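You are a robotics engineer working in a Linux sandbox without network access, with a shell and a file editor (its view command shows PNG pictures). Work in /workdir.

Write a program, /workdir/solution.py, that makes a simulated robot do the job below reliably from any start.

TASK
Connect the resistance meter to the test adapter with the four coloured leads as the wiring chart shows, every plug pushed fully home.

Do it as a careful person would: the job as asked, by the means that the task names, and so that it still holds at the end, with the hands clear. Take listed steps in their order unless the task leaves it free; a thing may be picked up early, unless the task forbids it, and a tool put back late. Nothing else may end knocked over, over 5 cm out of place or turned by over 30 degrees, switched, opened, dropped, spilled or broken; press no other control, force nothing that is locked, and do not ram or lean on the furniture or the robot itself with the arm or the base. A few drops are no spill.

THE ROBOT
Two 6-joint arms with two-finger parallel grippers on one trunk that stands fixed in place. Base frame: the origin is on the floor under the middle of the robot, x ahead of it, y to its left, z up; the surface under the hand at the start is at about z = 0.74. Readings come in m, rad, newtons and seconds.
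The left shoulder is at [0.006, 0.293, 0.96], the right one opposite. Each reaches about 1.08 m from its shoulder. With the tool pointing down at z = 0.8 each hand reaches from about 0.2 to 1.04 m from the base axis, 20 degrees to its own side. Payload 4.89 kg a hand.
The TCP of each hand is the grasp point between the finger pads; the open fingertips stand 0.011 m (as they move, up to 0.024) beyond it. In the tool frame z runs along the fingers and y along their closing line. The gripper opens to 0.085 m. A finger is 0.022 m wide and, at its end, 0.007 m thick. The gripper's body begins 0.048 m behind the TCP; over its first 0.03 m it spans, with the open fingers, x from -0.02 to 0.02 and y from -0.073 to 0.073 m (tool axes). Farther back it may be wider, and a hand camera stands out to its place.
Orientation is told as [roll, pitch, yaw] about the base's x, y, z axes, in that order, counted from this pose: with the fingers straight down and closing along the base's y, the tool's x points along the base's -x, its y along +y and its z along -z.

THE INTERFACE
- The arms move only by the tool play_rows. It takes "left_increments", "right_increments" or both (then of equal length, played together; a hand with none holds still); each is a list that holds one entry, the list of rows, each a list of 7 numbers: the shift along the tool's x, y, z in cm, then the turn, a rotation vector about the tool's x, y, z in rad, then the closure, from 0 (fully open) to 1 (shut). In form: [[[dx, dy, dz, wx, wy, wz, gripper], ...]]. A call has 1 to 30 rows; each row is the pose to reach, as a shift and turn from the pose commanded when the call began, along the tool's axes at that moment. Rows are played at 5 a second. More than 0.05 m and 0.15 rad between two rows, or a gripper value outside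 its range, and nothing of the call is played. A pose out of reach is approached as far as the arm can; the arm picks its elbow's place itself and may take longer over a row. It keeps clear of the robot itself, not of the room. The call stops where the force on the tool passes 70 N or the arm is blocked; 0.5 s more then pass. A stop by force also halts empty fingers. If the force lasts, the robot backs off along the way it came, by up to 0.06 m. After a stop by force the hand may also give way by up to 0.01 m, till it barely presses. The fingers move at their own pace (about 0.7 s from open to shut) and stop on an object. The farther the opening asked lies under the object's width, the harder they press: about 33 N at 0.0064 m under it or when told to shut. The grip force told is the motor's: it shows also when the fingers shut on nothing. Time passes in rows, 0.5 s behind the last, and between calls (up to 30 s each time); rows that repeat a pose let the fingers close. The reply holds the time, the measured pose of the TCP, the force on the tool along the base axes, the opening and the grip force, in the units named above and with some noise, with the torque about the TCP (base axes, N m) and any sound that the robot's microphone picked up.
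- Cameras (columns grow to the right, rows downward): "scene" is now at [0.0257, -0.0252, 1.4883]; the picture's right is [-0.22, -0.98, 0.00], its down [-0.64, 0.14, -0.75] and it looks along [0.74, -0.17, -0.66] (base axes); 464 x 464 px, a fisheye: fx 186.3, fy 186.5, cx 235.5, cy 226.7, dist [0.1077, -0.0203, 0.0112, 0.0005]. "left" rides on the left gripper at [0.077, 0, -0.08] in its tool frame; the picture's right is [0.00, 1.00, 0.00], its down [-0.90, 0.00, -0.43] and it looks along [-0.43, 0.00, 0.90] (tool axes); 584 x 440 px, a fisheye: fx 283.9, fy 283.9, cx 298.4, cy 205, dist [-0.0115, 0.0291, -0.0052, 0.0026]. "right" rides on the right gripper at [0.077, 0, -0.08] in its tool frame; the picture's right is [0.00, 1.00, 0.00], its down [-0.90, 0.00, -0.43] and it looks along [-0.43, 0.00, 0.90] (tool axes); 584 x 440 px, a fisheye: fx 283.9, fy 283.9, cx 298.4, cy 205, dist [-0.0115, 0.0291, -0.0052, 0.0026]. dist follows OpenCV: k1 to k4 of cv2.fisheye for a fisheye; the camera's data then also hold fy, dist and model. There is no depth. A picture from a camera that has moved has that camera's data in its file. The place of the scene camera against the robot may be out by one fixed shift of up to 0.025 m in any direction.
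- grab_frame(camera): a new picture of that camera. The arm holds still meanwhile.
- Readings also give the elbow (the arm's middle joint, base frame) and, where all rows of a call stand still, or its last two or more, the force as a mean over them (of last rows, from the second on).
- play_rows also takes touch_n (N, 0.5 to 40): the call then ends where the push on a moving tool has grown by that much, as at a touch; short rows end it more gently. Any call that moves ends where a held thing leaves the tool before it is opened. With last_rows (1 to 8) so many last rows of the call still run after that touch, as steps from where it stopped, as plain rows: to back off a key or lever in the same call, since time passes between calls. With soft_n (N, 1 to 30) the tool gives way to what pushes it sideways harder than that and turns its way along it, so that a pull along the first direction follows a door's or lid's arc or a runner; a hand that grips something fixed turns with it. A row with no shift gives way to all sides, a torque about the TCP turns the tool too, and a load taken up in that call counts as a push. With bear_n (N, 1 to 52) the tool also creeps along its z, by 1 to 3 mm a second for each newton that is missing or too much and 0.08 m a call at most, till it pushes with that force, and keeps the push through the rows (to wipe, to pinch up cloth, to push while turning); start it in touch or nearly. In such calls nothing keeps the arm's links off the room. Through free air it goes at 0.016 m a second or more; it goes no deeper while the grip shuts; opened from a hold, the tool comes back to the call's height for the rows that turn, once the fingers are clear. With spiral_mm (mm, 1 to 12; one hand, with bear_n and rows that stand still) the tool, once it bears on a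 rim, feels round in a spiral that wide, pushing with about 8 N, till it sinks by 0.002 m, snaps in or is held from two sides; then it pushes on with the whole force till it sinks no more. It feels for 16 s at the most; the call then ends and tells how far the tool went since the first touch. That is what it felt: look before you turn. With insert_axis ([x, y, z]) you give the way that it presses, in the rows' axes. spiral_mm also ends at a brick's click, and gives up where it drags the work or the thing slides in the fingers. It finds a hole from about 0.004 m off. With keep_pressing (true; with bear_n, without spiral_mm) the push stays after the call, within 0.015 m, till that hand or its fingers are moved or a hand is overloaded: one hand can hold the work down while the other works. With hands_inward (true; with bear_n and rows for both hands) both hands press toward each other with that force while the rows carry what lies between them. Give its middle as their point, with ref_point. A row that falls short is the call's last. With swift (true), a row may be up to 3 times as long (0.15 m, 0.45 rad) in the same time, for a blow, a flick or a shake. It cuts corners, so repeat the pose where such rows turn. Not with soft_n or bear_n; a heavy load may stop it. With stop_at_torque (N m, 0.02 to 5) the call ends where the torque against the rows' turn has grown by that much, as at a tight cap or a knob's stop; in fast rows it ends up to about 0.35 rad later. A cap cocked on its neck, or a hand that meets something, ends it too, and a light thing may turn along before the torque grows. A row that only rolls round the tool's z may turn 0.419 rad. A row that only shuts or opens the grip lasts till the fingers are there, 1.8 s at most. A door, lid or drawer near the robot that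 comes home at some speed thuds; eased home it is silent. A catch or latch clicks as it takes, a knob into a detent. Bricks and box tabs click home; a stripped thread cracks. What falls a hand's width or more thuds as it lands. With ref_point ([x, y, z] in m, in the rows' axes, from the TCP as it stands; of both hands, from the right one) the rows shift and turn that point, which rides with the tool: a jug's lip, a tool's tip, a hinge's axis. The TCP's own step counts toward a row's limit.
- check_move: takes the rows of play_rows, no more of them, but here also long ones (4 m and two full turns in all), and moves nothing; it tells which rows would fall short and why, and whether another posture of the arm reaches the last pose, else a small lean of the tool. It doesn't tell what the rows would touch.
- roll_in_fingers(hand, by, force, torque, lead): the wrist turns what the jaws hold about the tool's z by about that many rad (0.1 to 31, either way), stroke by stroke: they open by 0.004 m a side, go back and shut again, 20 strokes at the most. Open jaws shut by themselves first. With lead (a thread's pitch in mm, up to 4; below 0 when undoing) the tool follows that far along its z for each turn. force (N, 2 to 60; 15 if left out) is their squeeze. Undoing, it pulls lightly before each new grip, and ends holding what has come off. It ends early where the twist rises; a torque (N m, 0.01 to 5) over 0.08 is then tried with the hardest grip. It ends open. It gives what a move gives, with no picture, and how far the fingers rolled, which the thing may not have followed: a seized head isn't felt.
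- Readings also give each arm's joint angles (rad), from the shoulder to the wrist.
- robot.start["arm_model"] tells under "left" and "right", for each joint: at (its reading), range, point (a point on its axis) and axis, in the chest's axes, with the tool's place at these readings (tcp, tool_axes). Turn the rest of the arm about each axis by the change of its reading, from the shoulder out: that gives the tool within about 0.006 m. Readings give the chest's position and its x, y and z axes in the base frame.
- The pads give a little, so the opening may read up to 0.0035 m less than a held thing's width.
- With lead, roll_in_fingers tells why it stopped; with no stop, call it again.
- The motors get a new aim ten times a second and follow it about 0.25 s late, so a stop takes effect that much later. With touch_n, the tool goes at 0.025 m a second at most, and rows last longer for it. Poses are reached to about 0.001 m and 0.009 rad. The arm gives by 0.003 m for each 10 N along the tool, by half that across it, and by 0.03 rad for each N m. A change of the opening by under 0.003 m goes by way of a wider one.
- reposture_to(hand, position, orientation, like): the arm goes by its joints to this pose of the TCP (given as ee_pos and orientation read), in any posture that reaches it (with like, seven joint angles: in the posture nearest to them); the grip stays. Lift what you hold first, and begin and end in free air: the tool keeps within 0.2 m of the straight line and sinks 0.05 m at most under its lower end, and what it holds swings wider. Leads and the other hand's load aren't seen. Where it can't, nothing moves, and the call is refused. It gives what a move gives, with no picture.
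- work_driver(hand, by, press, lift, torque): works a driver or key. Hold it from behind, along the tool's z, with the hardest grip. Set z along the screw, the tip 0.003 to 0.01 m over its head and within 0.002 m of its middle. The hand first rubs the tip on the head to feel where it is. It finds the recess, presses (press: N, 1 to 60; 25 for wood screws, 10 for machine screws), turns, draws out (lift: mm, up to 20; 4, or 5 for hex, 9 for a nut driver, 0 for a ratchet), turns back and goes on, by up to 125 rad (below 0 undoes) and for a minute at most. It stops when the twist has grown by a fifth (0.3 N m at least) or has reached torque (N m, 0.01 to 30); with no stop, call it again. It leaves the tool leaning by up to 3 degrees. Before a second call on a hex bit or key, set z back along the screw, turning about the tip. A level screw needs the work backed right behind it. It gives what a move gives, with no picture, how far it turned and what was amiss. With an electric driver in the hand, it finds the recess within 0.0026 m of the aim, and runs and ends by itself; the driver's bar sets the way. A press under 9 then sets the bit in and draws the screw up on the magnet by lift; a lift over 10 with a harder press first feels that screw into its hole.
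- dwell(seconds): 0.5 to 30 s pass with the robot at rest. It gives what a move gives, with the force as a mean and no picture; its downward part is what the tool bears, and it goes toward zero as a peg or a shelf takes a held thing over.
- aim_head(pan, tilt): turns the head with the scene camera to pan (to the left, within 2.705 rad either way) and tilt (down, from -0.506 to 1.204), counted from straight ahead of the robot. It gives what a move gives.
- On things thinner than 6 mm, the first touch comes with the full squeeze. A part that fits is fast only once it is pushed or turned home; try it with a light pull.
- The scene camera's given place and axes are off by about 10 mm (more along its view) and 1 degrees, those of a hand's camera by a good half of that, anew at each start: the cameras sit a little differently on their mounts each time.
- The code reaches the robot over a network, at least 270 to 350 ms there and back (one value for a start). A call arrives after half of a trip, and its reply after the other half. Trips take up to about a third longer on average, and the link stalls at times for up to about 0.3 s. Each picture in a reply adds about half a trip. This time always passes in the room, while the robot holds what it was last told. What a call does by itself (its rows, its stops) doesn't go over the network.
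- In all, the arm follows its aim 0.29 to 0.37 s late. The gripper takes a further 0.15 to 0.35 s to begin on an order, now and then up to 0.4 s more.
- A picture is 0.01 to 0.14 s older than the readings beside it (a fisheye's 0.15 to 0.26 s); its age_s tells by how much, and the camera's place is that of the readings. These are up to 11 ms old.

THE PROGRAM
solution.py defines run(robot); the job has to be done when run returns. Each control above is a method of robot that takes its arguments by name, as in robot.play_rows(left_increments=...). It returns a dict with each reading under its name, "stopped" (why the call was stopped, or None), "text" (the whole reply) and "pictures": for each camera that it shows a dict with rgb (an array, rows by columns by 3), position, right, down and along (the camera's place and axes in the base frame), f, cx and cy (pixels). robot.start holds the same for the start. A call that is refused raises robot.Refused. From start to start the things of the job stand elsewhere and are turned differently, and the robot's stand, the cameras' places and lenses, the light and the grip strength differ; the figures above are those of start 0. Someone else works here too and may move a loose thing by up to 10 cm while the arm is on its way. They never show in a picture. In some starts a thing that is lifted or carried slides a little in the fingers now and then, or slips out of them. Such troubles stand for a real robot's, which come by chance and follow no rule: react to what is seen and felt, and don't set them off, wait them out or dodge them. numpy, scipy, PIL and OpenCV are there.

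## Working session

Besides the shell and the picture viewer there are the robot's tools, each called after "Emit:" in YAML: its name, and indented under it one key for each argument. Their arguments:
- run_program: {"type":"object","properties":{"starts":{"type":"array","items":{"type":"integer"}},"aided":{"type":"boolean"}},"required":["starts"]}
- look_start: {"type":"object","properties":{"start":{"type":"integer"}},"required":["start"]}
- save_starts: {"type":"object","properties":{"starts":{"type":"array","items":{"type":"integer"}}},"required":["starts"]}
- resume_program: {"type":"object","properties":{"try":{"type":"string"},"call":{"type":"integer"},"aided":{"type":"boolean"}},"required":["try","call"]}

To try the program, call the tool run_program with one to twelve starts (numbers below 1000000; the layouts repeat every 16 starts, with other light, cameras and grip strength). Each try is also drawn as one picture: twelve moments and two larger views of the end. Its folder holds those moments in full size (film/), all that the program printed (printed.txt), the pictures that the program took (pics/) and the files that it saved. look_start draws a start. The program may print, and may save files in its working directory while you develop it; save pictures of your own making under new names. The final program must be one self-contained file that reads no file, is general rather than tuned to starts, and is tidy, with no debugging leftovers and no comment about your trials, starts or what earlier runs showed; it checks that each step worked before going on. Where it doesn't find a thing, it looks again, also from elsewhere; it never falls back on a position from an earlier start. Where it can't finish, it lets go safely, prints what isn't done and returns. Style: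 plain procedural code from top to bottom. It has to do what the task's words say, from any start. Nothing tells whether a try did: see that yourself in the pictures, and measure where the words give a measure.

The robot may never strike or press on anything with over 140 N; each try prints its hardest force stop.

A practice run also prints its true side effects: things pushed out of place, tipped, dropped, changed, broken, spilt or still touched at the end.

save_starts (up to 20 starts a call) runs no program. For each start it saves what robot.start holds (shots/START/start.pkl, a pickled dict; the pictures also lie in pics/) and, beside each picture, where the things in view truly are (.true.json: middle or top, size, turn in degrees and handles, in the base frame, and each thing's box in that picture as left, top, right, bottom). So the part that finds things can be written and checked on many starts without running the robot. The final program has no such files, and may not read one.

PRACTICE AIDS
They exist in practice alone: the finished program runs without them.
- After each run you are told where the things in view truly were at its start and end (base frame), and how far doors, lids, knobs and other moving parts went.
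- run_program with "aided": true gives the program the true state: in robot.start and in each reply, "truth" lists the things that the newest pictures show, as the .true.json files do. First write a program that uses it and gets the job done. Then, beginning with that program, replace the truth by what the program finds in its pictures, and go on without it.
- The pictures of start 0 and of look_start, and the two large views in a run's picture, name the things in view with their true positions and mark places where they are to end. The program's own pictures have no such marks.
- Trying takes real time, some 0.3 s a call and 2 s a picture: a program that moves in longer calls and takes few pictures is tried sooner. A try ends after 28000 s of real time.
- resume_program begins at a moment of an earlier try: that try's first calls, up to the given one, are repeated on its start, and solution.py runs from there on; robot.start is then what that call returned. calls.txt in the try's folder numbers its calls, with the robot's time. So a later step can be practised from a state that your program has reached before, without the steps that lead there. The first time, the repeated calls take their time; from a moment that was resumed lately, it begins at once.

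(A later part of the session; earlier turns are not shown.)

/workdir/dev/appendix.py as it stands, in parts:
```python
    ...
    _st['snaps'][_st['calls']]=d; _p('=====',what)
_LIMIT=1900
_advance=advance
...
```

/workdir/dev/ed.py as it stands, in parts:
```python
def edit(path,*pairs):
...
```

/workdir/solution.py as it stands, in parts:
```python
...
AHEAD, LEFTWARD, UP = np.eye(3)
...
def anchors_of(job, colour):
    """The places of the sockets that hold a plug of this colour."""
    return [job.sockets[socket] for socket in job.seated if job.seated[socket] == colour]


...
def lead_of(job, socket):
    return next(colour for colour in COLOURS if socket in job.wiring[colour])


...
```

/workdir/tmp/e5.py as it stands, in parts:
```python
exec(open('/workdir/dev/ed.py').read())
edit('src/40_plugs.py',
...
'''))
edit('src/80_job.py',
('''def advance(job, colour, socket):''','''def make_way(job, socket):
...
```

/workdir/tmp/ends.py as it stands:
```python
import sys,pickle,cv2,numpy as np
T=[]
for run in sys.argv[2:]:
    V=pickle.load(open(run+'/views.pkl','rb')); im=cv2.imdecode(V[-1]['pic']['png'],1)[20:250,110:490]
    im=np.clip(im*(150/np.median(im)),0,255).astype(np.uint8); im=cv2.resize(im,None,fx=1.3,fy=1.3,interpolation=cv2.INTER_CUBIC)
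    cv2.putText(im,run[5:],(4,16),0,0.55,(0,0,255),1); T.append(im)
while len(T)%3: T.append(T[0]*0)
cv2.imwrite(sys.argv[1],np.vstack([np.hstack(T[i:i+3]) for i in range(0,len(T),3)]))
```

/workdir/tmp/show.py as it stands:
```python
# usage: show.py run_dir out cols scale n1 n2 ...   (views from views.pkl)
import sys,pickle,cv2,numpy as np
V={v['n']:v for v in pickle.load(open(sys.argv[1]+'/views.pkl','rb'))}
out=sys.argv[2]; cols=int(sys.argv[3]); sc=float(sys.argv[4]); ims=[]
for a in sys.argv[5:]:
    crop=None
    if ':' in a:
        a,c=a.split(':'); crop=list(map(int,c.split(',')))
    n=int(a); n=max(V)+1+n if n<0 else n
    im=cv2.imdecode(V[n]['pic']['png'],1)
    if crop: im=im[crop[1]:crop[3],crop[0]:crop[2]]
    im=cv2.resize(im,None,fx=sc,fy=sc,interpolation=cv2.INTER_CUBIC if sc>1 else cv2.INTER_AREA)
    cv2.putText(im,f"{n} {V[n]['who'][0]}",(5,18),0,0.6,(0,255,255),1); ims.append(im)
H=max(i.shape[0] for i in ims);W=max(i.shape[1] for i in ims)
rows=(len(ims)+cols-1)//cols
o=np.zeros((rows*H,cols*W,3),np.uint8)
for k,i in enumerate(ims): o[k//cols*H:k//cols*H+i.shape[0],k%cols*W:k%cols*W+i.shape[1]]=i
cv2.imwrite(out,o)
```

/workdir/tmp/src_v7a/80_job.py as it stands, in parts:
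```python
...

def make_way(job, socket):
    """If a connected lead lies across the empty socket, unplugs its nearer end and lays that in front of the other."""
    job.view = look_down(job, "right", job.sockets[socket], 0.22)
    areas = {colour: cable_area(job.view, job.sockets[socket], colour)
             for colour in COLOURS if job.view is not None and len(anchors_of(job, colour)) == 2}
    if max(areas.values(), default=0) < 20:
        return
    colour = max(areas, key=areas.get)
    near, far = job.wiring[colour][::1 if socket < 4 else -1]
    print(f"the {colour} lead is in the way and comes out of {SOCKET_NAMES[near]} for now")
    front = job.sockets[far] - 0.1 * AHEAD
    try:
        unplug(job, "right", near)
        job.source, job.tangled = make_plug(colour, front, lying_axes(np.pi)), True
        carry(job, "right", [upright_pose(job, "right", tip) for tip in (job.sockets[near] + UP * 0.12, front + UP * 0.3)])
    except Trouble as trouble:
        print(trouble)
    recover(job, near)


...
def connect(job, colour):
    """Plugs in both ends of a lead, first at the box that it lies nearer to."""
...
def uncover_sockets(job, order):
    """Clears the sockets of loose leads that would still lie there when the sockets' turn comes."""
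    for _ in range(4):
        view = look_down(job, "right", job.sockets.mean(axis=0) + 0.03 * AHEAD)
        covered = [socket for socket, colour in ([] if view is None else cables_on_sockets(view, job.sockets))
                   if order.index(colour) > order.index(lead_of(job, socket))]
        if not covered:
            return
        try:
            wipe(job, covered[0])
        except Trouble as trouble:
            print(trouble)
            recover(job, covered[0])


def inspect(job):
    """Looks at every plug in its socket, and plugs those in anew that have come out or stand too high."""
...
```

View /workdir/tmp/a.png

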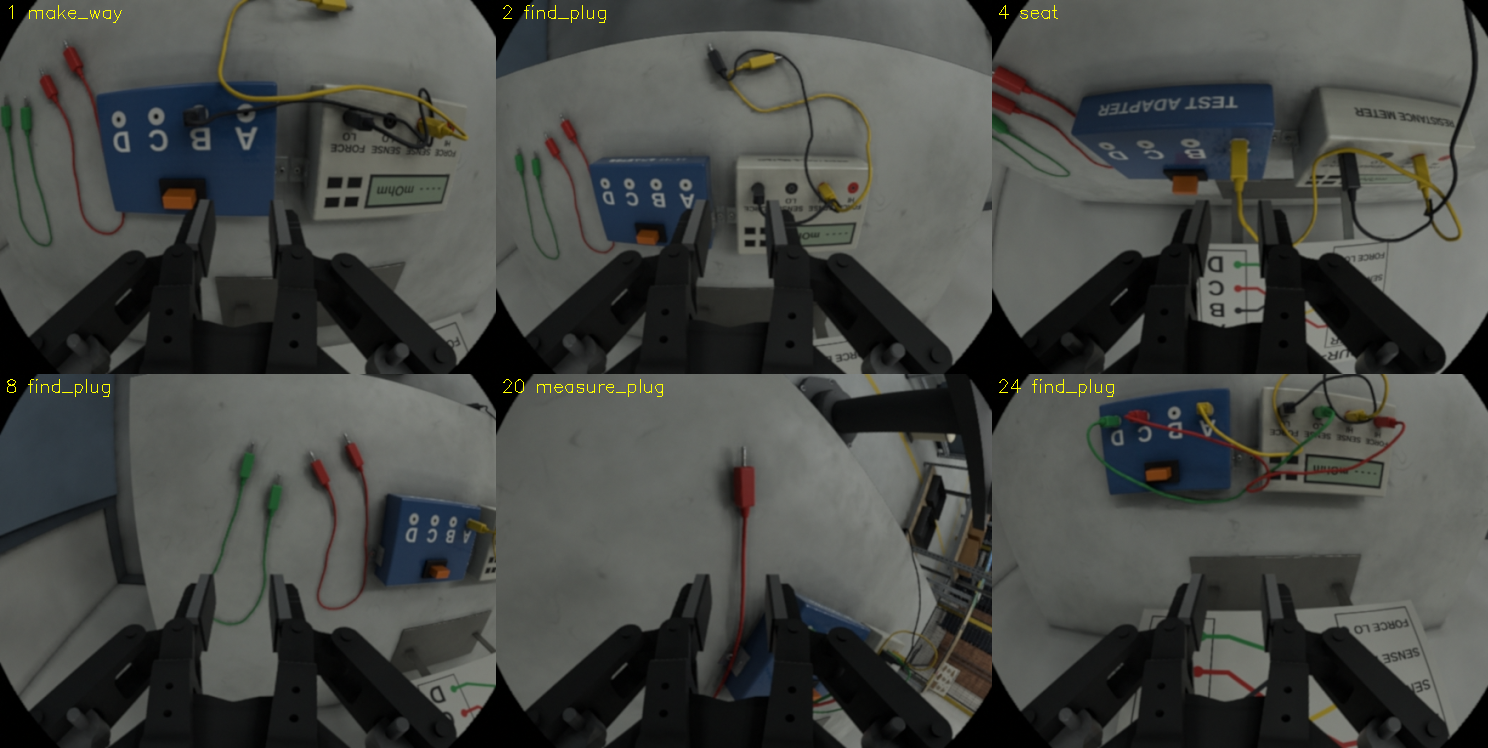

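```bash
cd /workdir && cat > tmp/e.py <<'EOF'
exec(open('dev/ed.py').read())
edit('src/80_job.py',
('''def make_way(job, socket):
    """If a connected lead lies across the empty socket, unplugs its nearer end and lays that in front of the other."""
''','''def spot_beside(job, anchor, colour):
    """A place in front of a socket that a cable from there gets to without crossing the lead of this colour."""
    places = [plug.centre for plug in job.loose if plug.colour == colour]
    side = np.sign(anchor[1] - (anchors_of(job, colour) + places + [anchor])[0][1])
    beyond = max([0] + [side * (place[1] - anchor[1]) + 0.1 for place in places])
    return anchor - 0.1 * AHEAD + side * min(beyond, 0.2) * LEFTWARD


def make_way(job, socket):
    """If a connected lead lies across the empty socket, unplugs its nearer end and lays that on the bench."""
'''),
('''    front = job.sockets[far] - 0.1 * AHEAD
''','''    front = spot_beside(job, job.sockets[far], lead_of(job, socket))
'''),
('''    for _ in range(4):
        for colour in order:
            connect(job, colour)
        inspect(job)
''','''    """Connects the leads in their order; one that had to make way for another goes back in right after that."""
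    for _ in range(3):
        for colour in order:
            connected = [other for other in order if len(anchors_of(job, other)) == 2]
            for lead in [colour] + connected:
                connect(job, lead)
        inspect(job)
'''))
EOF
python3 tmp/e.py && sed -i 's/^_LIMIT=1900/_LIMIT=1700/' dev/appendix.py && ./build.sh && python3 -m pyflakes solution.py | head
```

```text
1649 solution.py
python3.13: No module named pyflakes
```

Emit:
run_program:
  starts: [48,50,57,42,44,47,33,35]

```text
start 48: the program ran to its end; ended at 716 s after 291 calls; force stops 0; side effects: none; picture: runs/018_start48/film.png
truly, at the start (base frame, m): red lead middle [0.876, -0.497, 0.742]; red plug middle [0.72, -0.504, 0.747], turned -60.0 degrees; red plug middle [0.749, -0.554, 0.747], turned -60.0 degrees; yellow lead middle [0.97, 0.261, 0.743]; yellow plug middle [0.819, 0.271, 0.747], turned -83.0 degrees; yellow plug middle [0.826, 0.213, 0.747], turned -83.0 degrees; green lead middle [0.927, -0.669, 0.743]; green plug middle [0.786, -0.615, 0.747], turned -100.0 degrees; green plug middle [0.776, -0.672, 0.747], turned -100.0 degrees; black lead middle [0.867, 0.025, 0.743]; black plug middle [0.771, 0.02, 0.747], turned -127.0 degrees; black plug middle [0.737, -0.027, 0.747], turned -127.0 degrees
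truly, at the end (base frame, m): red lead middle [0.845, -0.209, 0.845]; red plug middle [0.805, -0.049, 0.809], turned -180.0 degrees; red plug middle [0.805, -0.367, 0.799], turned -90.0 degrees; yellow lead middle [0.777, -0.171, 0.803]; yellow plug middle [0.805, -0.093, 0.809], turned -89.0 degrees; yellow plug middle [0.805, -0.279, 0.799], turned -89.0 degrees; green lead middle [0.879, -0.288, 0.819]; green plug middle [0.805, -0.137, 0.809], turned -90.0 degrees; green plug middle [0.805, -0.411, 0.799], turned -91.0 degrees; black lead middle [0.828, -0.223, 0.817]; black plug middle [0.805, -0.181, 0.809], turned -89.0 degrees; black plug middle [0.805, -0.323, 0.799], turned -58.0 degrees
black plug is in FORCE LO
black plug is in B
yellow plug is in SENSE HI
yellow plug is in A
green plug is in D
green plug is in SENSE LO
red plug is in C
red plug is in FORCE HI
all eight plugs are home

start 50: the program ran to its end; ended at 890 s after 359 calls; force stops 0; side effects: none; picture: runs/018_start50/film.png
truly, at the start (base frame, m): red lead middle [0.809, -0.524, 0.742]; red plug middle [0.66, -0.486, 0.747], turned -63.0 degrees; red plug middle [0.687, -0.537, 0.747], turned -63.0 degrees; yellow lead middle [0.807, 0.115, 0.743]; yellow plug middle [0.657, 0.135, 0.747], turned -86.0 degrees; yellow plug middle [0.661, 0.077, 0.747], turned -86.0 degrees; green lead middle [0.791, -0.667, 0.743]; green plug middle [0.642, -0.637, 0.747], turned -90.0 degrees; green plug middle [0.642, -0.695, 0.747], turned -90.0 degrees; black lead middle [0.848, -0.015, 0.743]; black plug middle [0.728, -0.046, 0.747], turned -91.0 degrees; black plug middle [0.728, -0.104, 0.747], turned -91.0 degrees
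truly, at the end (base frame, m): red lead middle [0.804, -0.282, 0.834]; red plug middle [0.805, -0.099, 0.809], turned -90.0 degrees; red plug middle [0.805, -0.417, 0.799], turned -91.0 degrees; yellow lead middle [0.879, -0.235, 0.817]; yellow plug middle [0.805, -0.143, 0.809], turned -89.0 degrees; yellow plug middle [0.805, -0.329, 0.799], turned -1.0 degrees; green lead middle [0.775, -0.35, 0.8]; green plug middle [0.805, -0.187, 0.809], turned 179.0 degrees; green plug middle [0.805, -0.461, 0.799], turned -180.0 degrees; black lead middle [0.769, -0.251, 0.795]; black plug middle [0.805, -0.231, 0.809], turned -90.0 degrees; black plug middle [0.805, -0.373, 0.799], turned -49.0 degrees
black plug is in FORCE LO
black plug is in B
yellow plug is in SENSE HI
yellow plug is in A
green plug is in D
green plug is in SENSE LO
the red plug doesn't go home in C
the green lead is in the way and comes out of D for now
red plug is in C
red plug is in FORCE HI
green plug is in D
all eight plugs are home

start 57: the program ran to its end; ended at 1127 s after 465 calls; force stops 0; side effects: none; picture: runs/018_start57/film.png
truly, at the start (base frame, m): red lead middle [0.839, -0.493, 0.768]; red plug middle [0.706, -0.494, 0.747], turned -87.0 degrees; red plug middle [0.709, -0.552, 0.747], turned -87.0 degrees; yellow lead middle [0.983, 0.202, 0.743]; yellow plug middle [0.831, 0.209, 0.747], turned -82.0 degrees; yellow plug middle [0.84, 0.152, 0.747], turned -82.0 degrees; green lead middle [0.879, -0.673, 0.743]; green plug middle [0.733, -0.714, 0.747], turned -63.0 degrees; green plug middle [0.759, -0.766, 0.747], turned -63.0 degrees; black lead middle [0.968, 0.096, 0.743]; black plug middle [0.818, 0.073, 0.747], turned -70.0 degrees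; black plug middle [0.837, 0.018, 0.747], turned -70.0 degrees
truly, at the end (base frame, m): red lead middle [0.804, -0.275, 0.836]; red plug middle [0.805, -0.099, 0.809], turned -92.0 degrees; red plug middle [0.805, -0.417, 0.799], turned -91.0 degrees; yellow lead middle [0.816, -0.264, 0.822]; yellow plug middle [0.805, -0.143, 0.809], turned -89.0 degrees; yellow plug middle [0.805, -0.329, 0.799], turned -143.0 degrees; green lead middle [0.809, -0.322, 0.824]; green plug middle [0.805, -0.187, 0.809], turned -92.0 degrees; green plug middle [0.805, -0.461, 0.8], turned -88.0 degrees; black lead middle [0.761, -0.302, 0.802]; black plug middle [0.805, -0.231, 0.809], turned -89.0 degrees; black plug middle [0.805, -0.373, 0.799], turned -91.0 degrees
black plug is in FORCE LO
black plug is in B
yellow plug is in SENSE HI
the yellow plug doesn't go home in A
yellow plug is in A
red plug is in C
red plug is in FORCE HI
green plug is in D
green plug is in SENSE LO
the red plug doesn't go home in C
red plug is in C
all eight plugs are home

start 42: the program ran to its end; ended at 688 s after 267 calls; force stops 0; side effects: none; picture: runs/018_start42/film.png
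truly, at the start (base frame, m): red lead middle [0.772, -0.364, 0.762]; red plug middle [0.706, -0.465, 0.747], turned -53.0 degrees; red plug middle [0.741, -0.512, 0.747], turned -53.0 degrees; yellow lead middle [0.834, 0.128, 0.742]; yellow plug middle [0.697, 0.181, 0.747], turned -108.0 degrees; yellow plug middle [0.679, 0.125, 0.747], turned -108.0 degrees; green lead middle [0.839, -0.661, 0.743]; green plug middle [0.702, -0.596, 0.747], turned -104.0 degrees; green plug middle [0.687, -0.653, 0.747], turned -104.0 degrees; black lead middle [0.941, -0.032, 0.743]; black plug middle [0.821, 0.06, 0.747], turned -116.0 degrees; black plug middle [0.795, 0.008, 0.747], turned -116.0 degrees
truly, at the end (base frame, m): red lead middle [0.814, -0.233, 0.844]; red plug middle [0.805, -0.099, 0.809], turned -90.0 degrees; red plug middle [0.805, -0.417, 0.799], turned -90.0 degrees; yellow lead middle [0.881, -0.221, 0.818]; yellow plug middle [0.805, -0.143, 0.809], turned -90.0 degrees; yellow plug middle [0.805, -0.329, 0.799], turned -90.0 degrees; green lead middle [0.861, -0.323, 0.835]; green plug middle [0.805, -0.187, 0.809], turned 180.0 degrees; green plug middle [0.805, -0.461, 0.799], turned -90.0 degrees; black lead middle [0.882, -0.31, 0.81]; black plug middle [0.805, -0.231, 0.809], turned -90.0 degrees; black plug middle [0.805, -0.373, 0.799], turned 0.0 degrees
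black plug is in FORCE LO
black plug is in B
yellow plug is in SENSE HI
yellow plug is in A
green plug is in D
green plug is in SENSE LO
red plug is in C
red plug is in FORCE HI
all eight plugs are home

start 44: the program ran to its end; ended at 757 s after 316 calls; force stops 0; side effects: none; picture: runs/018_start44/film.png
truly, at the start (base frame, m): red lead middle [0.841, -0.532, 0.743]; red plug middle [0.722, -0.453, 0.747], turned -65.0 degrees; red plug middle [0.747, -0.506, 0.747], turned -66.0 degrees; yellow lead middle [0.89, 0.112, 0.743]; yellow plug middle [0.757, 0.184, 0.747], turned -108.0 degrees; yellow plug middle [0.739, 0.13, 0.747], turned -105.0 degrees; green lead middle [0.916, -0.702, 0.743]; green plug middle [0.764, -0.699, 0.747], turned -80.0 degrees; green plug middle [0.774, -0.756, 0.747], turned -80.0 degrees; black lead middle [0.871, 0.056, 0.743]; black plug middle [0.732, -0.006, 0.747], turned -54.0 degrees; black plug middle [0.766, -0.053, 0.747], turned -58.0 degrees
truly, at the end (base frame, m): red lead middle [0.79, -0.287, 0.82]; red plug middle [0.805, -0.099, 0.809], turned -90.0 degrees; red plug middle [0.805, -0.417, 0.799], turned -90.0 degrees; yellow lead middle [0.831, -0.192, 0.829]; yellow plug middle [0.805, -0.143, 0.809], turned -91.0 degrees; yellow plug middle [0.805, -0.329, 0.799], turned 0.0 degrees; green lead middle [0.771, -0.341, 0.802]; green plug middle [0.805, -0.187, 0.809], turned -91.0 degrees; green plug middle [0.805, -0.461, 0.799], turned -90.0 degrees; black lead middle [0.803, -0.302, 0.808]; black plug middle [0.805, -0.231, 0.809], turned -90.0 degrees; black plug middle [0.805, -0.373, 0.799], turned 0.0 degrees
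black plug is in FORCE LO
black plug is in B
yellow plug is in SENSE HI
yellow plug is in A
green plug is in D
green plug is in SENSE LO
red plug is in C
the fingers met something beside the red plug
red plug is in FORCE HI
all eight plugs are home

start 47: the program ran to its end; ended at 643 s after 251 calls; force stops 0; side effects: none; picture: runs/018_start47/film.png
truly, at the start (base frame, m): red lead middle [0.798, -0.605, 0.744]; red plug middle [0.657, -0.556, 0.747], turned -99.0 degrees; red plug middle [0.648, -0.613, 0.747], turned -99.0 degrees; yellow lead middle [0.81, 0.025, 0.743]; yellow plug middle [0.668, 0.08, 0.747], turned -100.0 degrees; yellow plug middle [0.658, 0.023, 0.747], turned -100.0 degrees; green lead middle [0.932, -0.549, 0.743]; green plug middle [0.783, -0.577, 0.747], turned -68.0 degrees; green plug middle [0.805, -0.631, 0.747], turned -68.0 degrees; black lead middle [0.974, 0.106, 0.743]; black plug middle [0.837, 0.041, 0.747], turned -53.0 degrees; black plug middle [0.872, -0.006, 0.747], turned -53.0 degrees
truly, at the end (base frame, m): red lead middle [0.807, -0.283, 0.821]; red plug middle [0.805, -0.099, 0.809], turned -180.0 degrees; red plug middle [0.805, -0.417, 0.799], turned -90.0 degrees; yellow lead middle [0.784, -0.209, 0.802]; yellow plug middle [0.805, -0.143, 0.809], turned -90.0 degrees; yellow plug middle [0.805, -0.329, 0.799], turned 0.0 degrees; green lead middle [0.846, -0.321, 0.826]; green plug middle [0.805, -0.187, 0.809], turned -89.0 degrees; green plug middle [0.805, -0.461, 0.799], turned -90.0 degrees; black lead middle [0.768, -0.299, 0.8]; black plug middle [0.805, -0.231, 0.809], turned -89.0 degrees; black plug middle [0.805, -0.373, 0.799], turned -89.0 degrees
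black plug is in FORCE LO
black plug is in B
yellow plug is in SENSE HI
yellow plug is in A
red plug is in C
red plug is in FORCE HI
green plug is in D
green plug is in SENSE LO
all eight plugs are home

start 33: the program ran to its end; ended at 568 s after 235 calls; force stops 0; side effects: none; picture: runs/018_start33/film.png
truly, at the start (base frame, m): red lead middle [0.809, -0.549, 0.743]; red plug middle [0.693, -0.453, 0.747], turned -113.0 degrees; red plug middle [0.663, -0.505, 0.747], turned -119.0 degrees; yellow lead middle [0.82, 0.243, 0.743]; yellow plug middle [0.669, 0.244, 0.747], turned -79.0 degrees; yellow plug middle [0.68, 0.187, 0.747], turned -79.0 degrees; green lead middle [0.873, -0.535, 0.744]; green plug middle [0.727, -0.573, 0.747], turned -68.0 degrees; green plug middle [0.75, -0.625, 0.747], turned -66.0 degrees; black lead middle [0.81, 0.068, 0.742]; black plug middle [0.681, 0.039, 0.747], turned -90.0 degrees; black plug middle [0.682, -0.019, 0.747], turned -90.0 degrees
truly, at the end (base frame, m): red lead middle [0.801, -0.191, 0.844]; red plug middle [0.805, 0.001, 0.809], turned 89.0 degrees; red plug middle [0.805, -0.317, 0.799], turned -90.0 degrees; yellow lead middle [0.878, -0.133, 0.818]; yellow plug middle [0.805, -0.043, 0.809], turned -90.0 degrees; yellow plug middle [0.805, -0.229, 0.799], turned 0.0 degrees; green lead middle [0.815, -0.252, 0.832]; green plug middle [0.805, -0.087, 0.809], turned -180.0 degrees; green plug middle [0.805, -0.361, 0.799], turned -91.0 degrees; black lead middle [0.864, -0.184, 0.8]; black plug middle [0.805, -0.131, 0.809], turned -91.0 degrees; black plug middle [0.805, -0.273, 0.799], turned 1.0 degrees
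black plug is in FORCE LO
black plug is in B
yellow plug is in SENSE HI
yellow plug is in A
green plug is in D
green plug is in SENSE LO
red plug is in C
red plug is in FORCE HI
all eight plugs are home

start 35: the program ran to its end; ended at 638 s after 260 calls; force stops 0; side effects: none; picture: runs/018_start35/film.png
truly, at the start (base frame, m): red lead middle [0.831, -0.583, 0.743]; red plug middle [0.724, -0.476, 0.747], turned -124.0 degrees; red plug middle [0.692, -0.525, 0.747], turned -124.0 degrees; yellow lead middle [0.841, 0.143, 0.743]; yellow plug middle [0.698, 0.192, 0.747], turned -98.0 degrees; yellow plug middle [0.69, 0.135, 0.747], turned -98.0 degrees; green lead middle [0.832, -0.791, 0.743]; green plug middle [0.711, -0.699, 0.747], turned -116.0 degrees; green plug middle [0.686, -0.751, 0.747], turned -116.0 degrees; black lead middle [0.967, 0.057, 0.743]; black plug middle [0.82, 0.022, 0.747], turned -66.0 degrees; black plug middle [0.844, -0.031, 0.747], turned -66.0 degrees
truly, at the end (base frame, m): red lead middle [0.838, -0.254, 0.841]; red plug middle [0.805, -0.099, 0.809], turned 178.0 degrees; red plug middle [0.805, -0.417, 0.799], turned -91.0 degrees; yellow lead middle [0.787, -0.217, 0.813]; yellow plug middle [0.805, -0.143, 0.809], turned -91.0 degrees; yellow plug middle [0.805, -0.329, 0.799], turned -1.0 degrees; green lead middle [0.844, -0.314, 0.816]; green plug middle [0.805, -0.187, 0.809], turned -91.0 degrees; green plug middle [0.805, -0.461, 0.799], turned -91.0 degrees; black lead middle [0.768, -0.3, 0.801]; black plug middle [0.805, -0.231, 0.809], turned -90.0 degrees; black plug middle [0.805, -0.373, 0.799], turned -90.0 degrees
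black plug is in FORCE LO
black plug is in B
yellow plug is in SENSE HI
yellow plug is in A
green plug is in D
green plug is in SENSE LO
red plug is in C
red plug is in FORCE HI
all eight plugs are home
```

```bash
cd /workdir && ls runs/018_start57 && python3 tmp/brief.py runs/018_start57 runs/018_start50 | cut -c1-260; grep -n "height_above" runs/018_start57/log.txt | tail -22 | cut -c1-140
```

```text
calls.txt
film
film.png
log.txt
pics
printed.txt
snaps.pkl
solution.py
views.pkl
## runs/018_start57
lead_order ({('red', 'red'): np.int64(3), ('red', 'green'): np.int64(3)}) -> (black, yellow, red, green)
79s c37 advance black 3 | L fetch c50 L ok
144s c68 advance black 5 | R fetch c81 R ok
228s c101 advance yellow 1 | L fetch c114 L ok
294s c133 advance yellow 4 | R fetch c147 R sp ok 1.6(v36) 1.5(v37) 4.8(v38) POP unplug4 sweep1 ok 1.3(v39) 1.5(v40) 5.3(v41) POP unplug4 sweep-1 ok 1.5(v42) 1.7(v43) 5.0(v44) POP unplug4 MAKEWAY
505s c227 advance yellow 4 | R~ sp ok
586s c247 advance red 6 | R~ ok 1.3(v51) 1.5(v52)
641s c269 advance red 0 | R~ sp ok 6.8(v56)
718s c291 advance green 7 | R~ sp ok
777s c311 advance green 2 | R~ sp ok 2.5(v63)
849s c332 inspect | 3.4(v66) 2.4(v67) 3.3(v67) 14.0(v70) 1.3(v71) 3.5(v71) 4.7(v72) 3.4(v73) POP unplug6 sp ok 3.2(v74) 4.8(v75) 1.7(v76) POP unplug6 sweep1 ok 3.0(v77) 7.6(v78) 2.2(v79) POP unplug6 sweep-1 ok 4.1(v80) 7.9(v81) 2.3(v82) POP unplug6
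1022s c419 advance red 6 | R~ ok 1.4(v85) 1.4(v86)
1083s c441 inspect | 4.5(v89) 1.3(v90) 3.5(v90) 2.6(v91) inf(v93) inf(v94) inf(v95) inf(v95) inf(v96) 2.2(v97) 2.2(v97)
## runs/018_start50
lead_order ({}) -> (black, yellow, green, red)
124s c53 advance black 3 | R fetch c65 R sp ok
187s c83 advance black 5 | R fetch c95 R ok
255s c114 advance yellow 1 | L sp ok
302s c134 advance yellow 4 | R ok
356s c155 advance green 7 | R sp ok
400s c173 advance green 2 | R sp ok
445s c192 advance red 6 | R~ ok 3.7(v48) 4.0(v49) 3.4(v50) POP unplug6 sweep1 ok 3.9(v51) 3.9(v52) 3.3(v53) POP unplug6 sweep-1 ok 3.4(v54) 3.9(v55) 2.9(v56) POP unplug6 POP unplug7) -> None~ MAKEWAY
681s c279 advance red 6 | R sp ok 2.7(v61)
752s c303 advance red 0 | R sp ok
794s c322 advance green 7 | R~ ok
851s c341 inspect | inf(v70) 3.2(v73) 5.3(v74) 2.6(v75)
543:[ 955.2 v79 c388] height_above_home ([ 805.2 -416.3  785.2], red) -> 0.0022 
566:[ 990.5 v80 c405] height_above_home ([ 805.2 -416.3  785.2], red) -> 0.0041 
569:[ 993.9 v81 c407] height_above_home ([ 805.2 -416.3  785.2], red) -> 0.0079 
572:[ 997.8 v82 c409] height_above_home ([ 805.2 -416.3  785.2], red) -> 0.0023 
588:[1021.6 v82 c419] height_above_home ([ 805.3 -460.2  785.2], green) -> 0.0009 
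614:[1077.3 v85 c437] height_above_home ([ 805.2 -416.3  785.2], red) -> 0.0014 
617:[1080.0 v86 c439] height_above_home ([ 805.2 -416.3  785.2], red) -> 0.0014 
620:[1083.2 v87 c441] height_above_home ([ 805.2 -416.3  785.2], red) -> 0.0009 
626:[1090.5 v89 c445] height_above_home ([804.9 -98.3 795.2], red) -> 0.0007 
627:[1090.5 v89 c445] height_above_home ([ 805.  -142.3  795.2], yellow) -> 0.0045 
630:[1093.0 v90 c447] height_above_home ([ 805.  -142.3  795.2], yellow) -> 0.0013 
631:[1093.0 v90 c447] height_above_home ([ 805.  -186.3  795.2], green) -> 0.0007 
632:[1093.0 v90 c447] height_above_home ([ 805.  -230.3  795.2], black) -> 0.0035 
635:[1095.6 v91 c449] height_above_home ([ 805.  -230.3  795.2], black) -> 0.0026 
640:[1103.1 v93 c453] height_above_home ([ 805.2 -328.4  785.2], yellow) -> None 
643:[1105.5 v94 c455] height_above_home ([ 805.2 -328.4  785.2], yellow) -> None 
646:[1108.3 v95 c457] height_above_home ([ 805.2 -328.4  785.2], yellow) -> None 
647:[1108.3 v95 c457] height_above_home ([ 805.2 -372.4  785.2], black) -> None 
650:[1111.8 v96 c459] height_above_home ([ 805.2 -372.4  785.2], black) -> None 
653:[1114.7 v97 c461] height_above_home ([ 805.2 -372.4  785.2], black) -> 0.0007 
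654:[1114.7 v97 c461] height_above_home ([ 805.2 -416.3  785.2], red) -> 0.0022 
655:[1114.7 v97 c461] height_above_home ([ 805.3 -460.2  785.2], green) -> 0.0022 
```

```bash
cd /workdir && python3 tmp/ends.py tmp/a.png runs/018_start*
```

```text
(no output)
```

View /workdir/tmp/a.png

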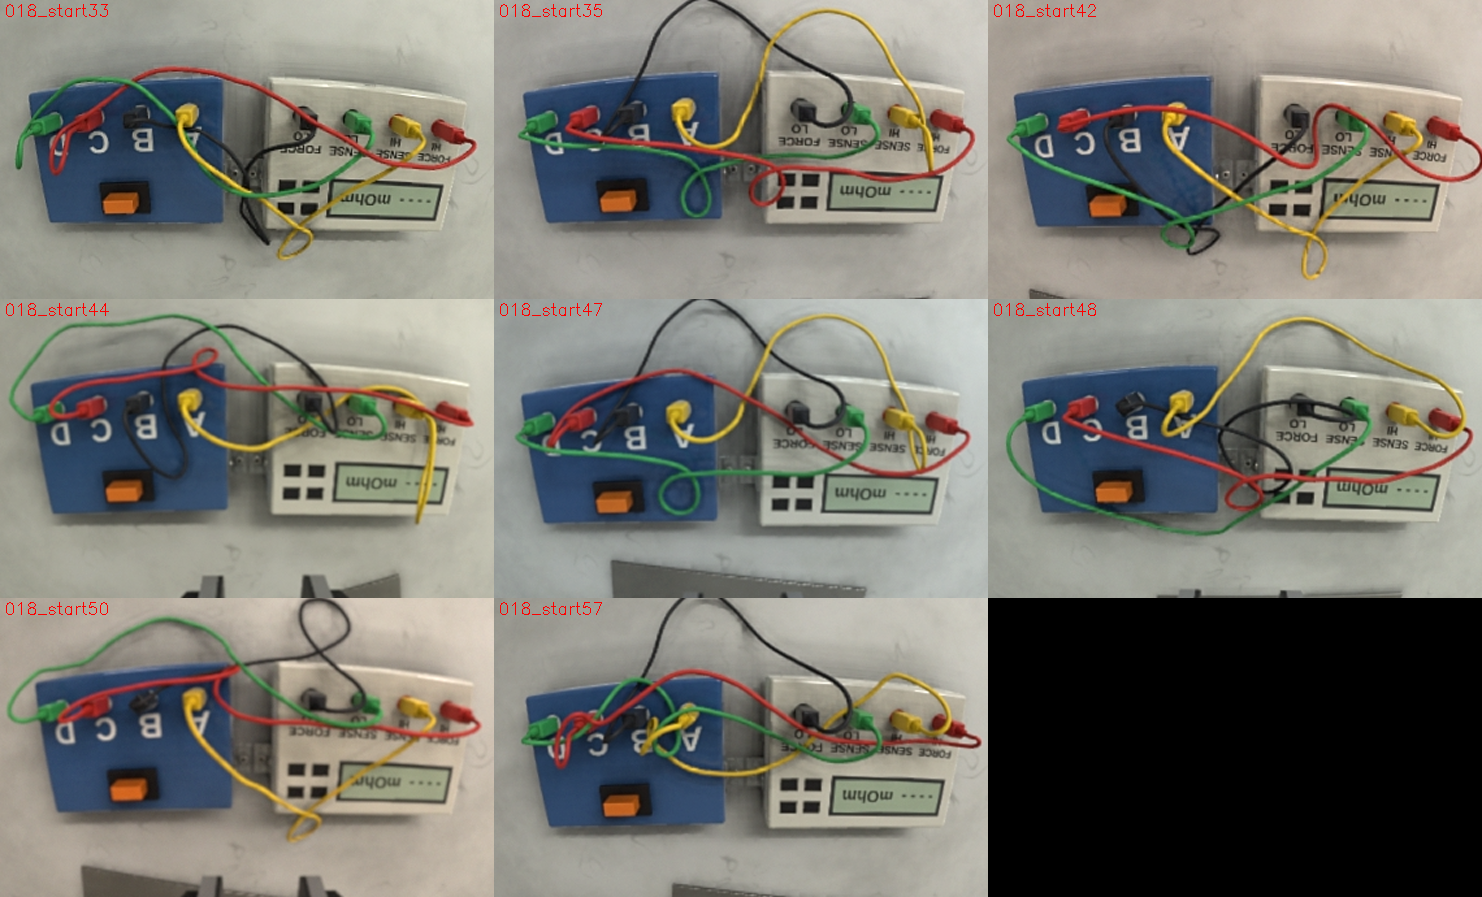

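```bash
cd /workdir && python3 tmp/show.py runs/018_start57 tmp/a.png 3 1.6 36:150,40,450,260 38:150,40,450,260 60:150,40,450,260 71:150,40,450,260 83:150,40,450,260 93:150,40,450,260 96:150,40,450,260 97:150,40,450,260 87:150,40,450,260; grep -n "calibrate\|green) ->" runs/018_start57/log.txt | cut -c1-220
```

```text
14:[  23.3 v6 c13] calibrate  -> ([ 7.3 -5.7  3.3  0.  -8.1  3.4], arr, 0.1229) 
20:[  36.4 v8 c18]    view l calibrate_left 
22:[  39.3 v9 c20]    view l calibrate_left 
24:[  42.3 v10 c22]    view l calibrate_left 
25:[  42.3 v10 c22] calibrate  -> ([ 4.9 -1.   3.2 14.  -8.5 -3.6], arr, 0.4657) 
430:[ 777.1 v60 c311] height_above_home ([ 805.3 -460.2  785.2], green) -> 0.0009 
456:[ 846.6 v63 c330] height_above_home ([ 805.  -186.3  795.2], green) -> 0.0025 
459:[ 849.2 v64 c332] height_above_home ([ 805.  -186.3  795.2], green) -> 0.0008 
470:[ 859.3 v67 c338] height_above_home ([ 805.  -186.3  795.2], green) -> 0.0006 
588:[1021.6 v82 c419] height_above_home ([ 805.3 -460.2  785.2], green) -> 0.0009 
631:[1093.0 v90 c447] height_above_home ([ 805.  -186.3  795.2], green) -> 0.0007 
655:[1114.7 v97 c461] height_above_home ([ 805.3 -460.2  785.2], green) -> 0.0022 
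```

View /workdir/tmp/a.png

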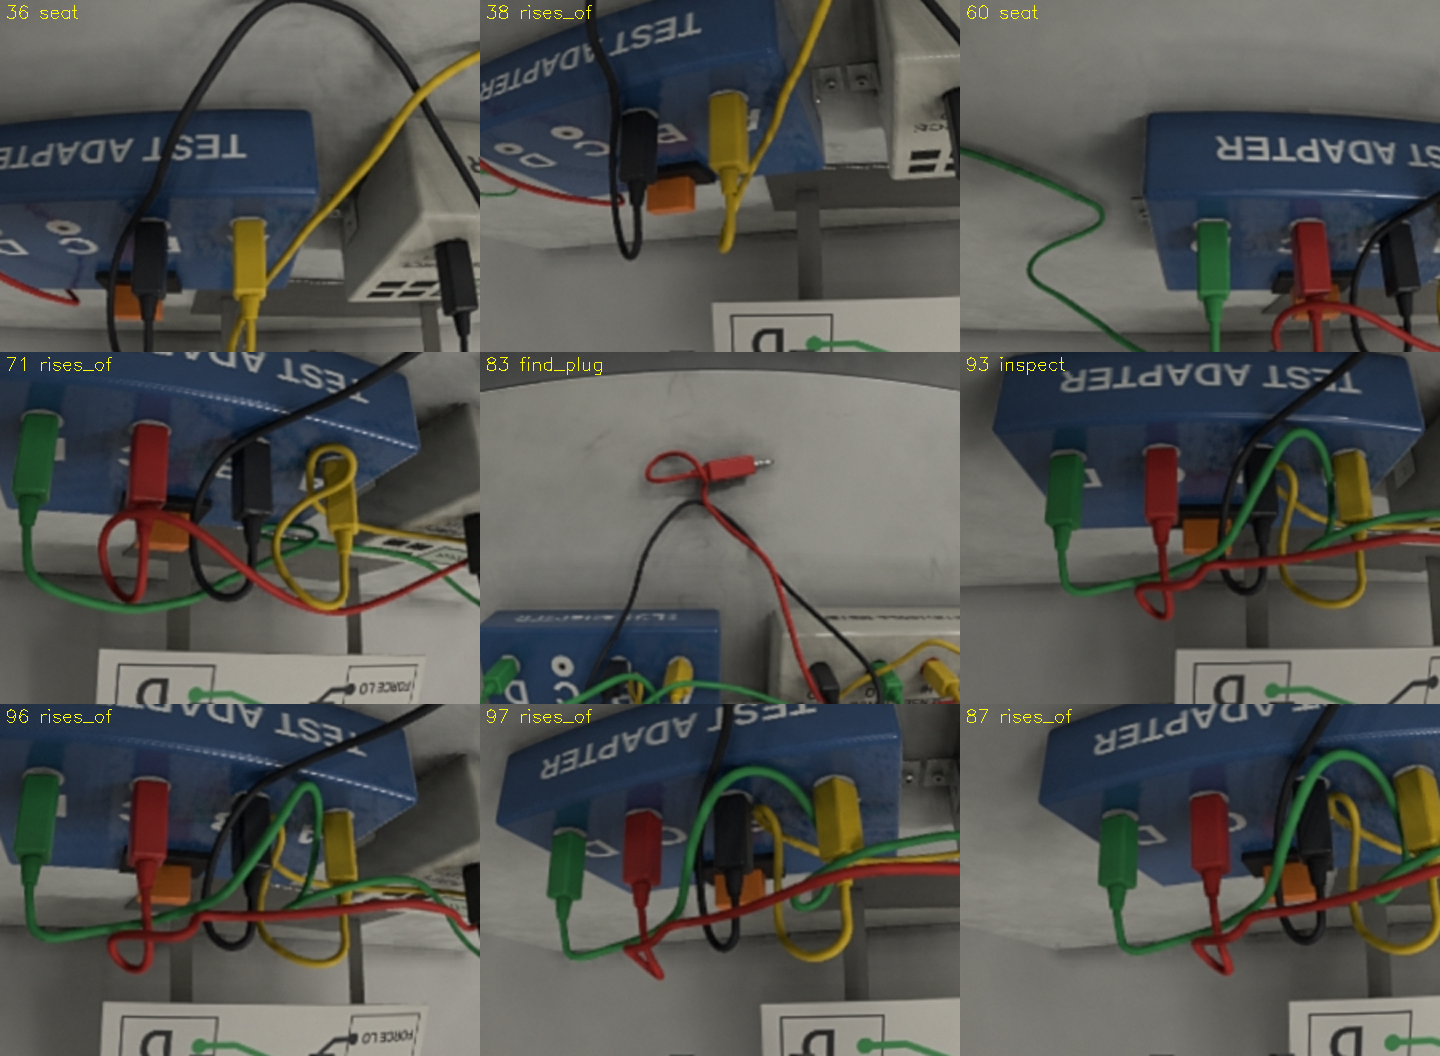

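```bash
cd /workdir && cat > tmp/hs.py <<'EOF'
import glob,re,numpy as np
for run in sorted(glob.glob('runs/01[1-9]_*')+glob.glob('runs/02*')):
    try: L=open(run+'/log.txt').read().split('\n')
    except: continue
    first=[];z=[];new=False
    for l in L:
        if 'view' in l and ' seat' in l: new=True
        m=re.search(r'height_above_home \(\[(.*)\], (\w+)\) -> (\S+)',l)
        if m and new:
            new=False; zz=float(m.group(1).split()[2]); z.append(zz if zz<790 else zz-10)
            first.append(float(m.group(3).replace('None','nan'))*1000)
    if first: print(run[5:],f'z {np.mean(z):.1f}',np.round(first,1).tolist())
EOF
python3 tmp/hs.py | cut -c1-200; sed -n 405,432p runs/018_start57/log.txt | cut -c1-230
```

```text
011_start17 z 785.1 [0.7, 0.0, 0.8, 0.6, 0.4, 0.3, 0.8, 0.3]
011_start19 z 785.7 [0.8, 0.4, 1.0, 0.6, 0.4, 0.5, 0.3, 0.3]
011_start20 z 785.7 [0.4, 0.7, 1.0, 2.0, 1.0, -0.3, 1.2, -0.1]
011_start22 z 785.3 [1.7, 2.8, 0.4, 0.8, 2.2, -0.2, 0.7, 0.4, 0.4]
011_start27 z 785.4 [0.2, 1.3, 0.9, 2.7, 0.9, 0.4, 2.4, 2.2, 0.3]
011_start29 z 785.6 [0.2, -0.1, 0.1, 0.8, 2.5, 0.9, 0.3, 0.9, 0.2]
011_start30 z 785.0 [0.8, 0.6, 0.7, -0.1, 0.3, 0.9, 0.7, 0.4]
011_start39 z 785.4 [0.2, nan, 0.4, 0.5, 1.7, 0.7, 0.8, 1.2, 0.3]
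015_start27 z 785.5 [0.6, 2.3, 2.3, 3.2, 1.2, 1.4, 2.3, 4.3, 1.0, 0.2, 5.5, 0.7]
015_start29 z 785.4 [0.1, 0.6, 0.3, 0.7, 3.2, 1.1, 0.4, 1.4, 0.8]
015_start30 z 785.4 [0.3, -0.1, 1.0, 0.5, 0.3, 1.1, 4.3, 0.7, 0.3]
015_start32 z 784.9 [0.5, 0.3, 1.2, 3.9, 3.8, 5.7, 4.9, 5.4, 3.8, 1.3, 0.7]
015_start34 z 785.0 [2.9, 0.4, 0.3, 1.1, 1.2, 0.0, 4.4, 4.5, 4.5, 2.6, 4.1, 4.2, 3.8, 3.8, 3.1, 3.5, 4.6, 3.9, 3.8, 3.8, 3.7]
015_start41 z 784.7 [0.5, 2.8, 0.1, 1.5, 2.0, 0.8, 4.4, 0.4, 1.2]
016_start34 z 785.0 [1.4, 1.4, 0.3, 0.9]
017_start32 z 785.2 [1.3, 0.9, -0.2, 0.9, 0.8, 0.7, nan, nan, nan, 0.6, 0.7, 4.1, nan, nan]
018_start33 z 785.1 [0.2, nan, 0.3, 2.6, 0.8, 0.8, 0.5, 0.9, 0.9]
018_start35 z 785.7 [nan, 0.4, 0.7, 0.9, 0.5, 0.4, 0.9, 0.8]
018_start42 z 785.0 [0.1, 1.2, 0.5, 1.1, 1.0, 2.3, 0.9, 0.8]
018_start44 z 785.4 [0.5, 1.3, 1.0, 1.2, 1.3, 0.9, 3.0, 0.5, 0.7]
018_start47 z 785.4 [0.1, 0.3, 0.5, 0.4, 0.3, -0.3, 0.4, 0.4]
018_start48 z 785.5 [0.4, 0.3, -0.0, 2.0, -0.0, 0.7, 0.7, 0.2]
018_start50 z 785.9 [0.9, 0.8, 1.2, 1.0, 0.9, 0.3, 3.7, 3.9, 3.4, 1.2, 0.2, 0.5]
018_start57 z 785.2 [-0.1, 1.0, 0.6, 1.6, 1.3, 1.5, 0.7, 1.3, 6.8, 0.9, 2.5, 3.2, 3.0, 4.1, 1.4]
[ 722.9 v57 c292]    play r 16 {} ([ 828.6 -764.2  987.6], rpy[ 0.   5.7 -0. ]) err [3.1 0.8 0.2] [-2.5  8.  -5. ] F [-0.2, 0.9, 0.7] gap 0.0259  
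[ 722.9 v58 c293]    view r find_plug 
[ 726.4 v58 c294]    play r 7 {} ([ 779.3 -692.6  844.2], rpy[-28.6   5.7  27.2]) err [ 3.4 -2.6 -1.5] [ -3.3   5.4 -11. ] F [0.6, -0.9, 0.1] gap 0.0259  
[ 726.4 v59 c295]    view r measure_plug 
[ 726.4 v59 c295] measure right <green [ 762.8 -763.6  746.6] a[-89. -46.   0.] m0.01> -> <green [ 762.7 -763.6  746.6] a[-89. -46.   0.] m0.01> 
[ 729.5 v59 c296]    play r 7 {} ([ 773.4 -758.1  817.9], rpy[-0.  35.  27.2]) err [ 3.3 -0.3 -2. ] [-0.7  7.2 -8.9] F [-0.3, -0.1, 0.1] gap 0.0301  
[ 730.9 v59 c297]    play r 2 {} ([ 773.4 -758.1  785.9], rpy[-0.  35.  27.2]) err [ 2.6  0.1 -2.6] [-2.7 10.2 -8.9] F [0.4, 0.1, 0.3] gap 0.0301  
[ 732.8 v59 c298]    play r 5 {'touch_n': 5.0} ([ 773.4 -758.1  767.9], rpy[ 0.  35.  27.2]) err [ 1.9  0.6 -2.4] [-2.7  9.2 -8.9] F [0.4, -0.1, 0.4] gap 0.0301  
[ 734.0 v59 c299]    play r 2 {'touch_n': 5.0} ([ 771.9 -758.5  769.9], rpy[ 0.  35.  27.2]) err [ 2.4  0.1 -2.2] [-2.7  9.2 -8.9] F [-0.3, 0.8, -0.6] gap 0.0301  
[ 735.8 v59 c300]    play r 2 {} ([ 771.9 -758.5  769.9], rpy[ 0.  35.  27.2]) err [ 2.4  0.2 -2.3] [-2.7  9.2 -8.9] F [0.6, 0.3, 0.8] gap 0.014  
[ 735.8 v59 c300] pick (right, <green [ 762.7 -763.6  746.6] a[-89. -46.   0.] m0.01>, ([ 773.4 -758.1  767.9], rpy[ 0.  35.  27.2]), 0.0300) -> None 
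[ 758.3 v59 c301]    play r 30 {'touch_n': 12.0} ([ 784.2 -460.2  859.4], rpy[ -0.  -54.5   0. ]) err [ 1.7  0.5 -0.8] [-2.7 11.7 -4.1] F [-1.0, 0.2, 0.6] gap 0.014  
[ 759.9 v59 c302]    play r 1 {'touch_n': 12.0} ([ 784.2 -460.2  840.9], rpy[ -0.  -54.5   0. ]) err [ 1.4 -0.4 -1.8] [-1.1 11.7 -2.9] F [-0.3, 0.3, -0.6] gap 0.014  
[ 759.9 v59 c302] bring_over (right, 7) -> None 
[ 762.3 v59 c303]    play r 11 {'touch_n': 6.0} ([ 784.2 -460.2  821.9], rpy[ -0.  -54.5   0. ]) err [1.7 0.  8.7] [-0.3 15.7 -5.3] F [-1.9, -0.4, 0.2] gap 0.014 row 8 (right hand): touch 
[ 766.2 v59 c304]    play r 3 spiral ([ 785.9 -460.2  830.6], rpy[ -0.4 -53.6   0.5]) err [ -2.4  -0.8 -15.8] [ -5.  -56.    6.3] F [-0.1, -1.4, 3.6] gap 0.014 row 3 (right hand): it sank and bears again, or is held from two sides
[ 766.2 v59 c304] standing_grip (7, green, 0.0000) -> (<green [ 805.3 -460.2  802.2] a[  -0.   -0. -100.] m0.00>, ([ 787.  -460.2  819.5], rpy[  0. -45.   0.])) 
[ 767.9 v59 c305]    play r 2 {} ([ 783.5 -461.   814.8], rpy[  0.4 -56.8  -0.1]) err [ 0.   0.  -1.1] [ 0.8 -0.   0.5] F [-0.4, 0.9, 0.0] gap 0.026  
[ 769.5 v59 c306]    play r 3 {} ([ 787.  -460.2  819.5], rpy[ -0. -45.   0.]) err [ 0.4 -0.4 -0.5] [2.9 3.4 5. ] F [-0.8, 0.9, 0.9] gap 0.026  
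[ 771.2 v59 c307]    play r 2 {} ([ 787.  -460.2  819.5], rpy[ -0. -45.   0.]) err [ 0.5 -0.7 -0.4] [4.9 3.4 5. ] F [0.3, -0.7, 0.3] gap 0.0142  
[ 773.5 v59 c308]    play r 19 {'touch_n': 20.0} ([ 787.  -460.2  783.5], rpy[ -0. -45.   0.]) err [ 0.3 -0.9 35.5] [ 3.  -3.6  4.9] F [0.9, -0.3, 2.8] gap 0.0142 row 8 (right hand): touch 
[ 773.5 v59 c308] push_home (right, 7) -> True 
[ 775.2 v59 c309]    play r 2 {} ([ 787.3 -461.1  819. ], rpy[  0.1 -45.2  -0.4]) err [-0.2  0.1 -1. ] [-1.6  7.   1.4] F [0.7, -1.2, 0.1] gap 0.0262  
[ 777.1 v59 c310]    play r 5 {} ([ 730.5 -460.9  875.4], rpy[  0.1 -45.2  -0.4]) err [-0.5 -0.  -1.1] [-1.6  7.   1.4] F [-0.1, 0.4, -0.3] gap 0.0262  
[ 777.1 v60 c311]    view r seat 
[ 777.1 v60 c311] height_above_home ([ 805.3 -460.2  785.2], green) -> 0.0009 
[ 777.1 v60 c311] ===== advance green 2 seated {3: 'black', 5: 'black', 1: 'yellow', 4: 'yellow', 6: 'red', 0: 'red', 7: 'green'}
[ 780.5 v60 c312]    play r 9 {} ([ 802.1 -711.4  987.6], rpy[0.  5.7 0. ]) err [ 2.5 -0.5 -0.7] [ 2.2 12.  -2. ] F [-0.5, 0.0, -0.3] gap 0.0262  
```

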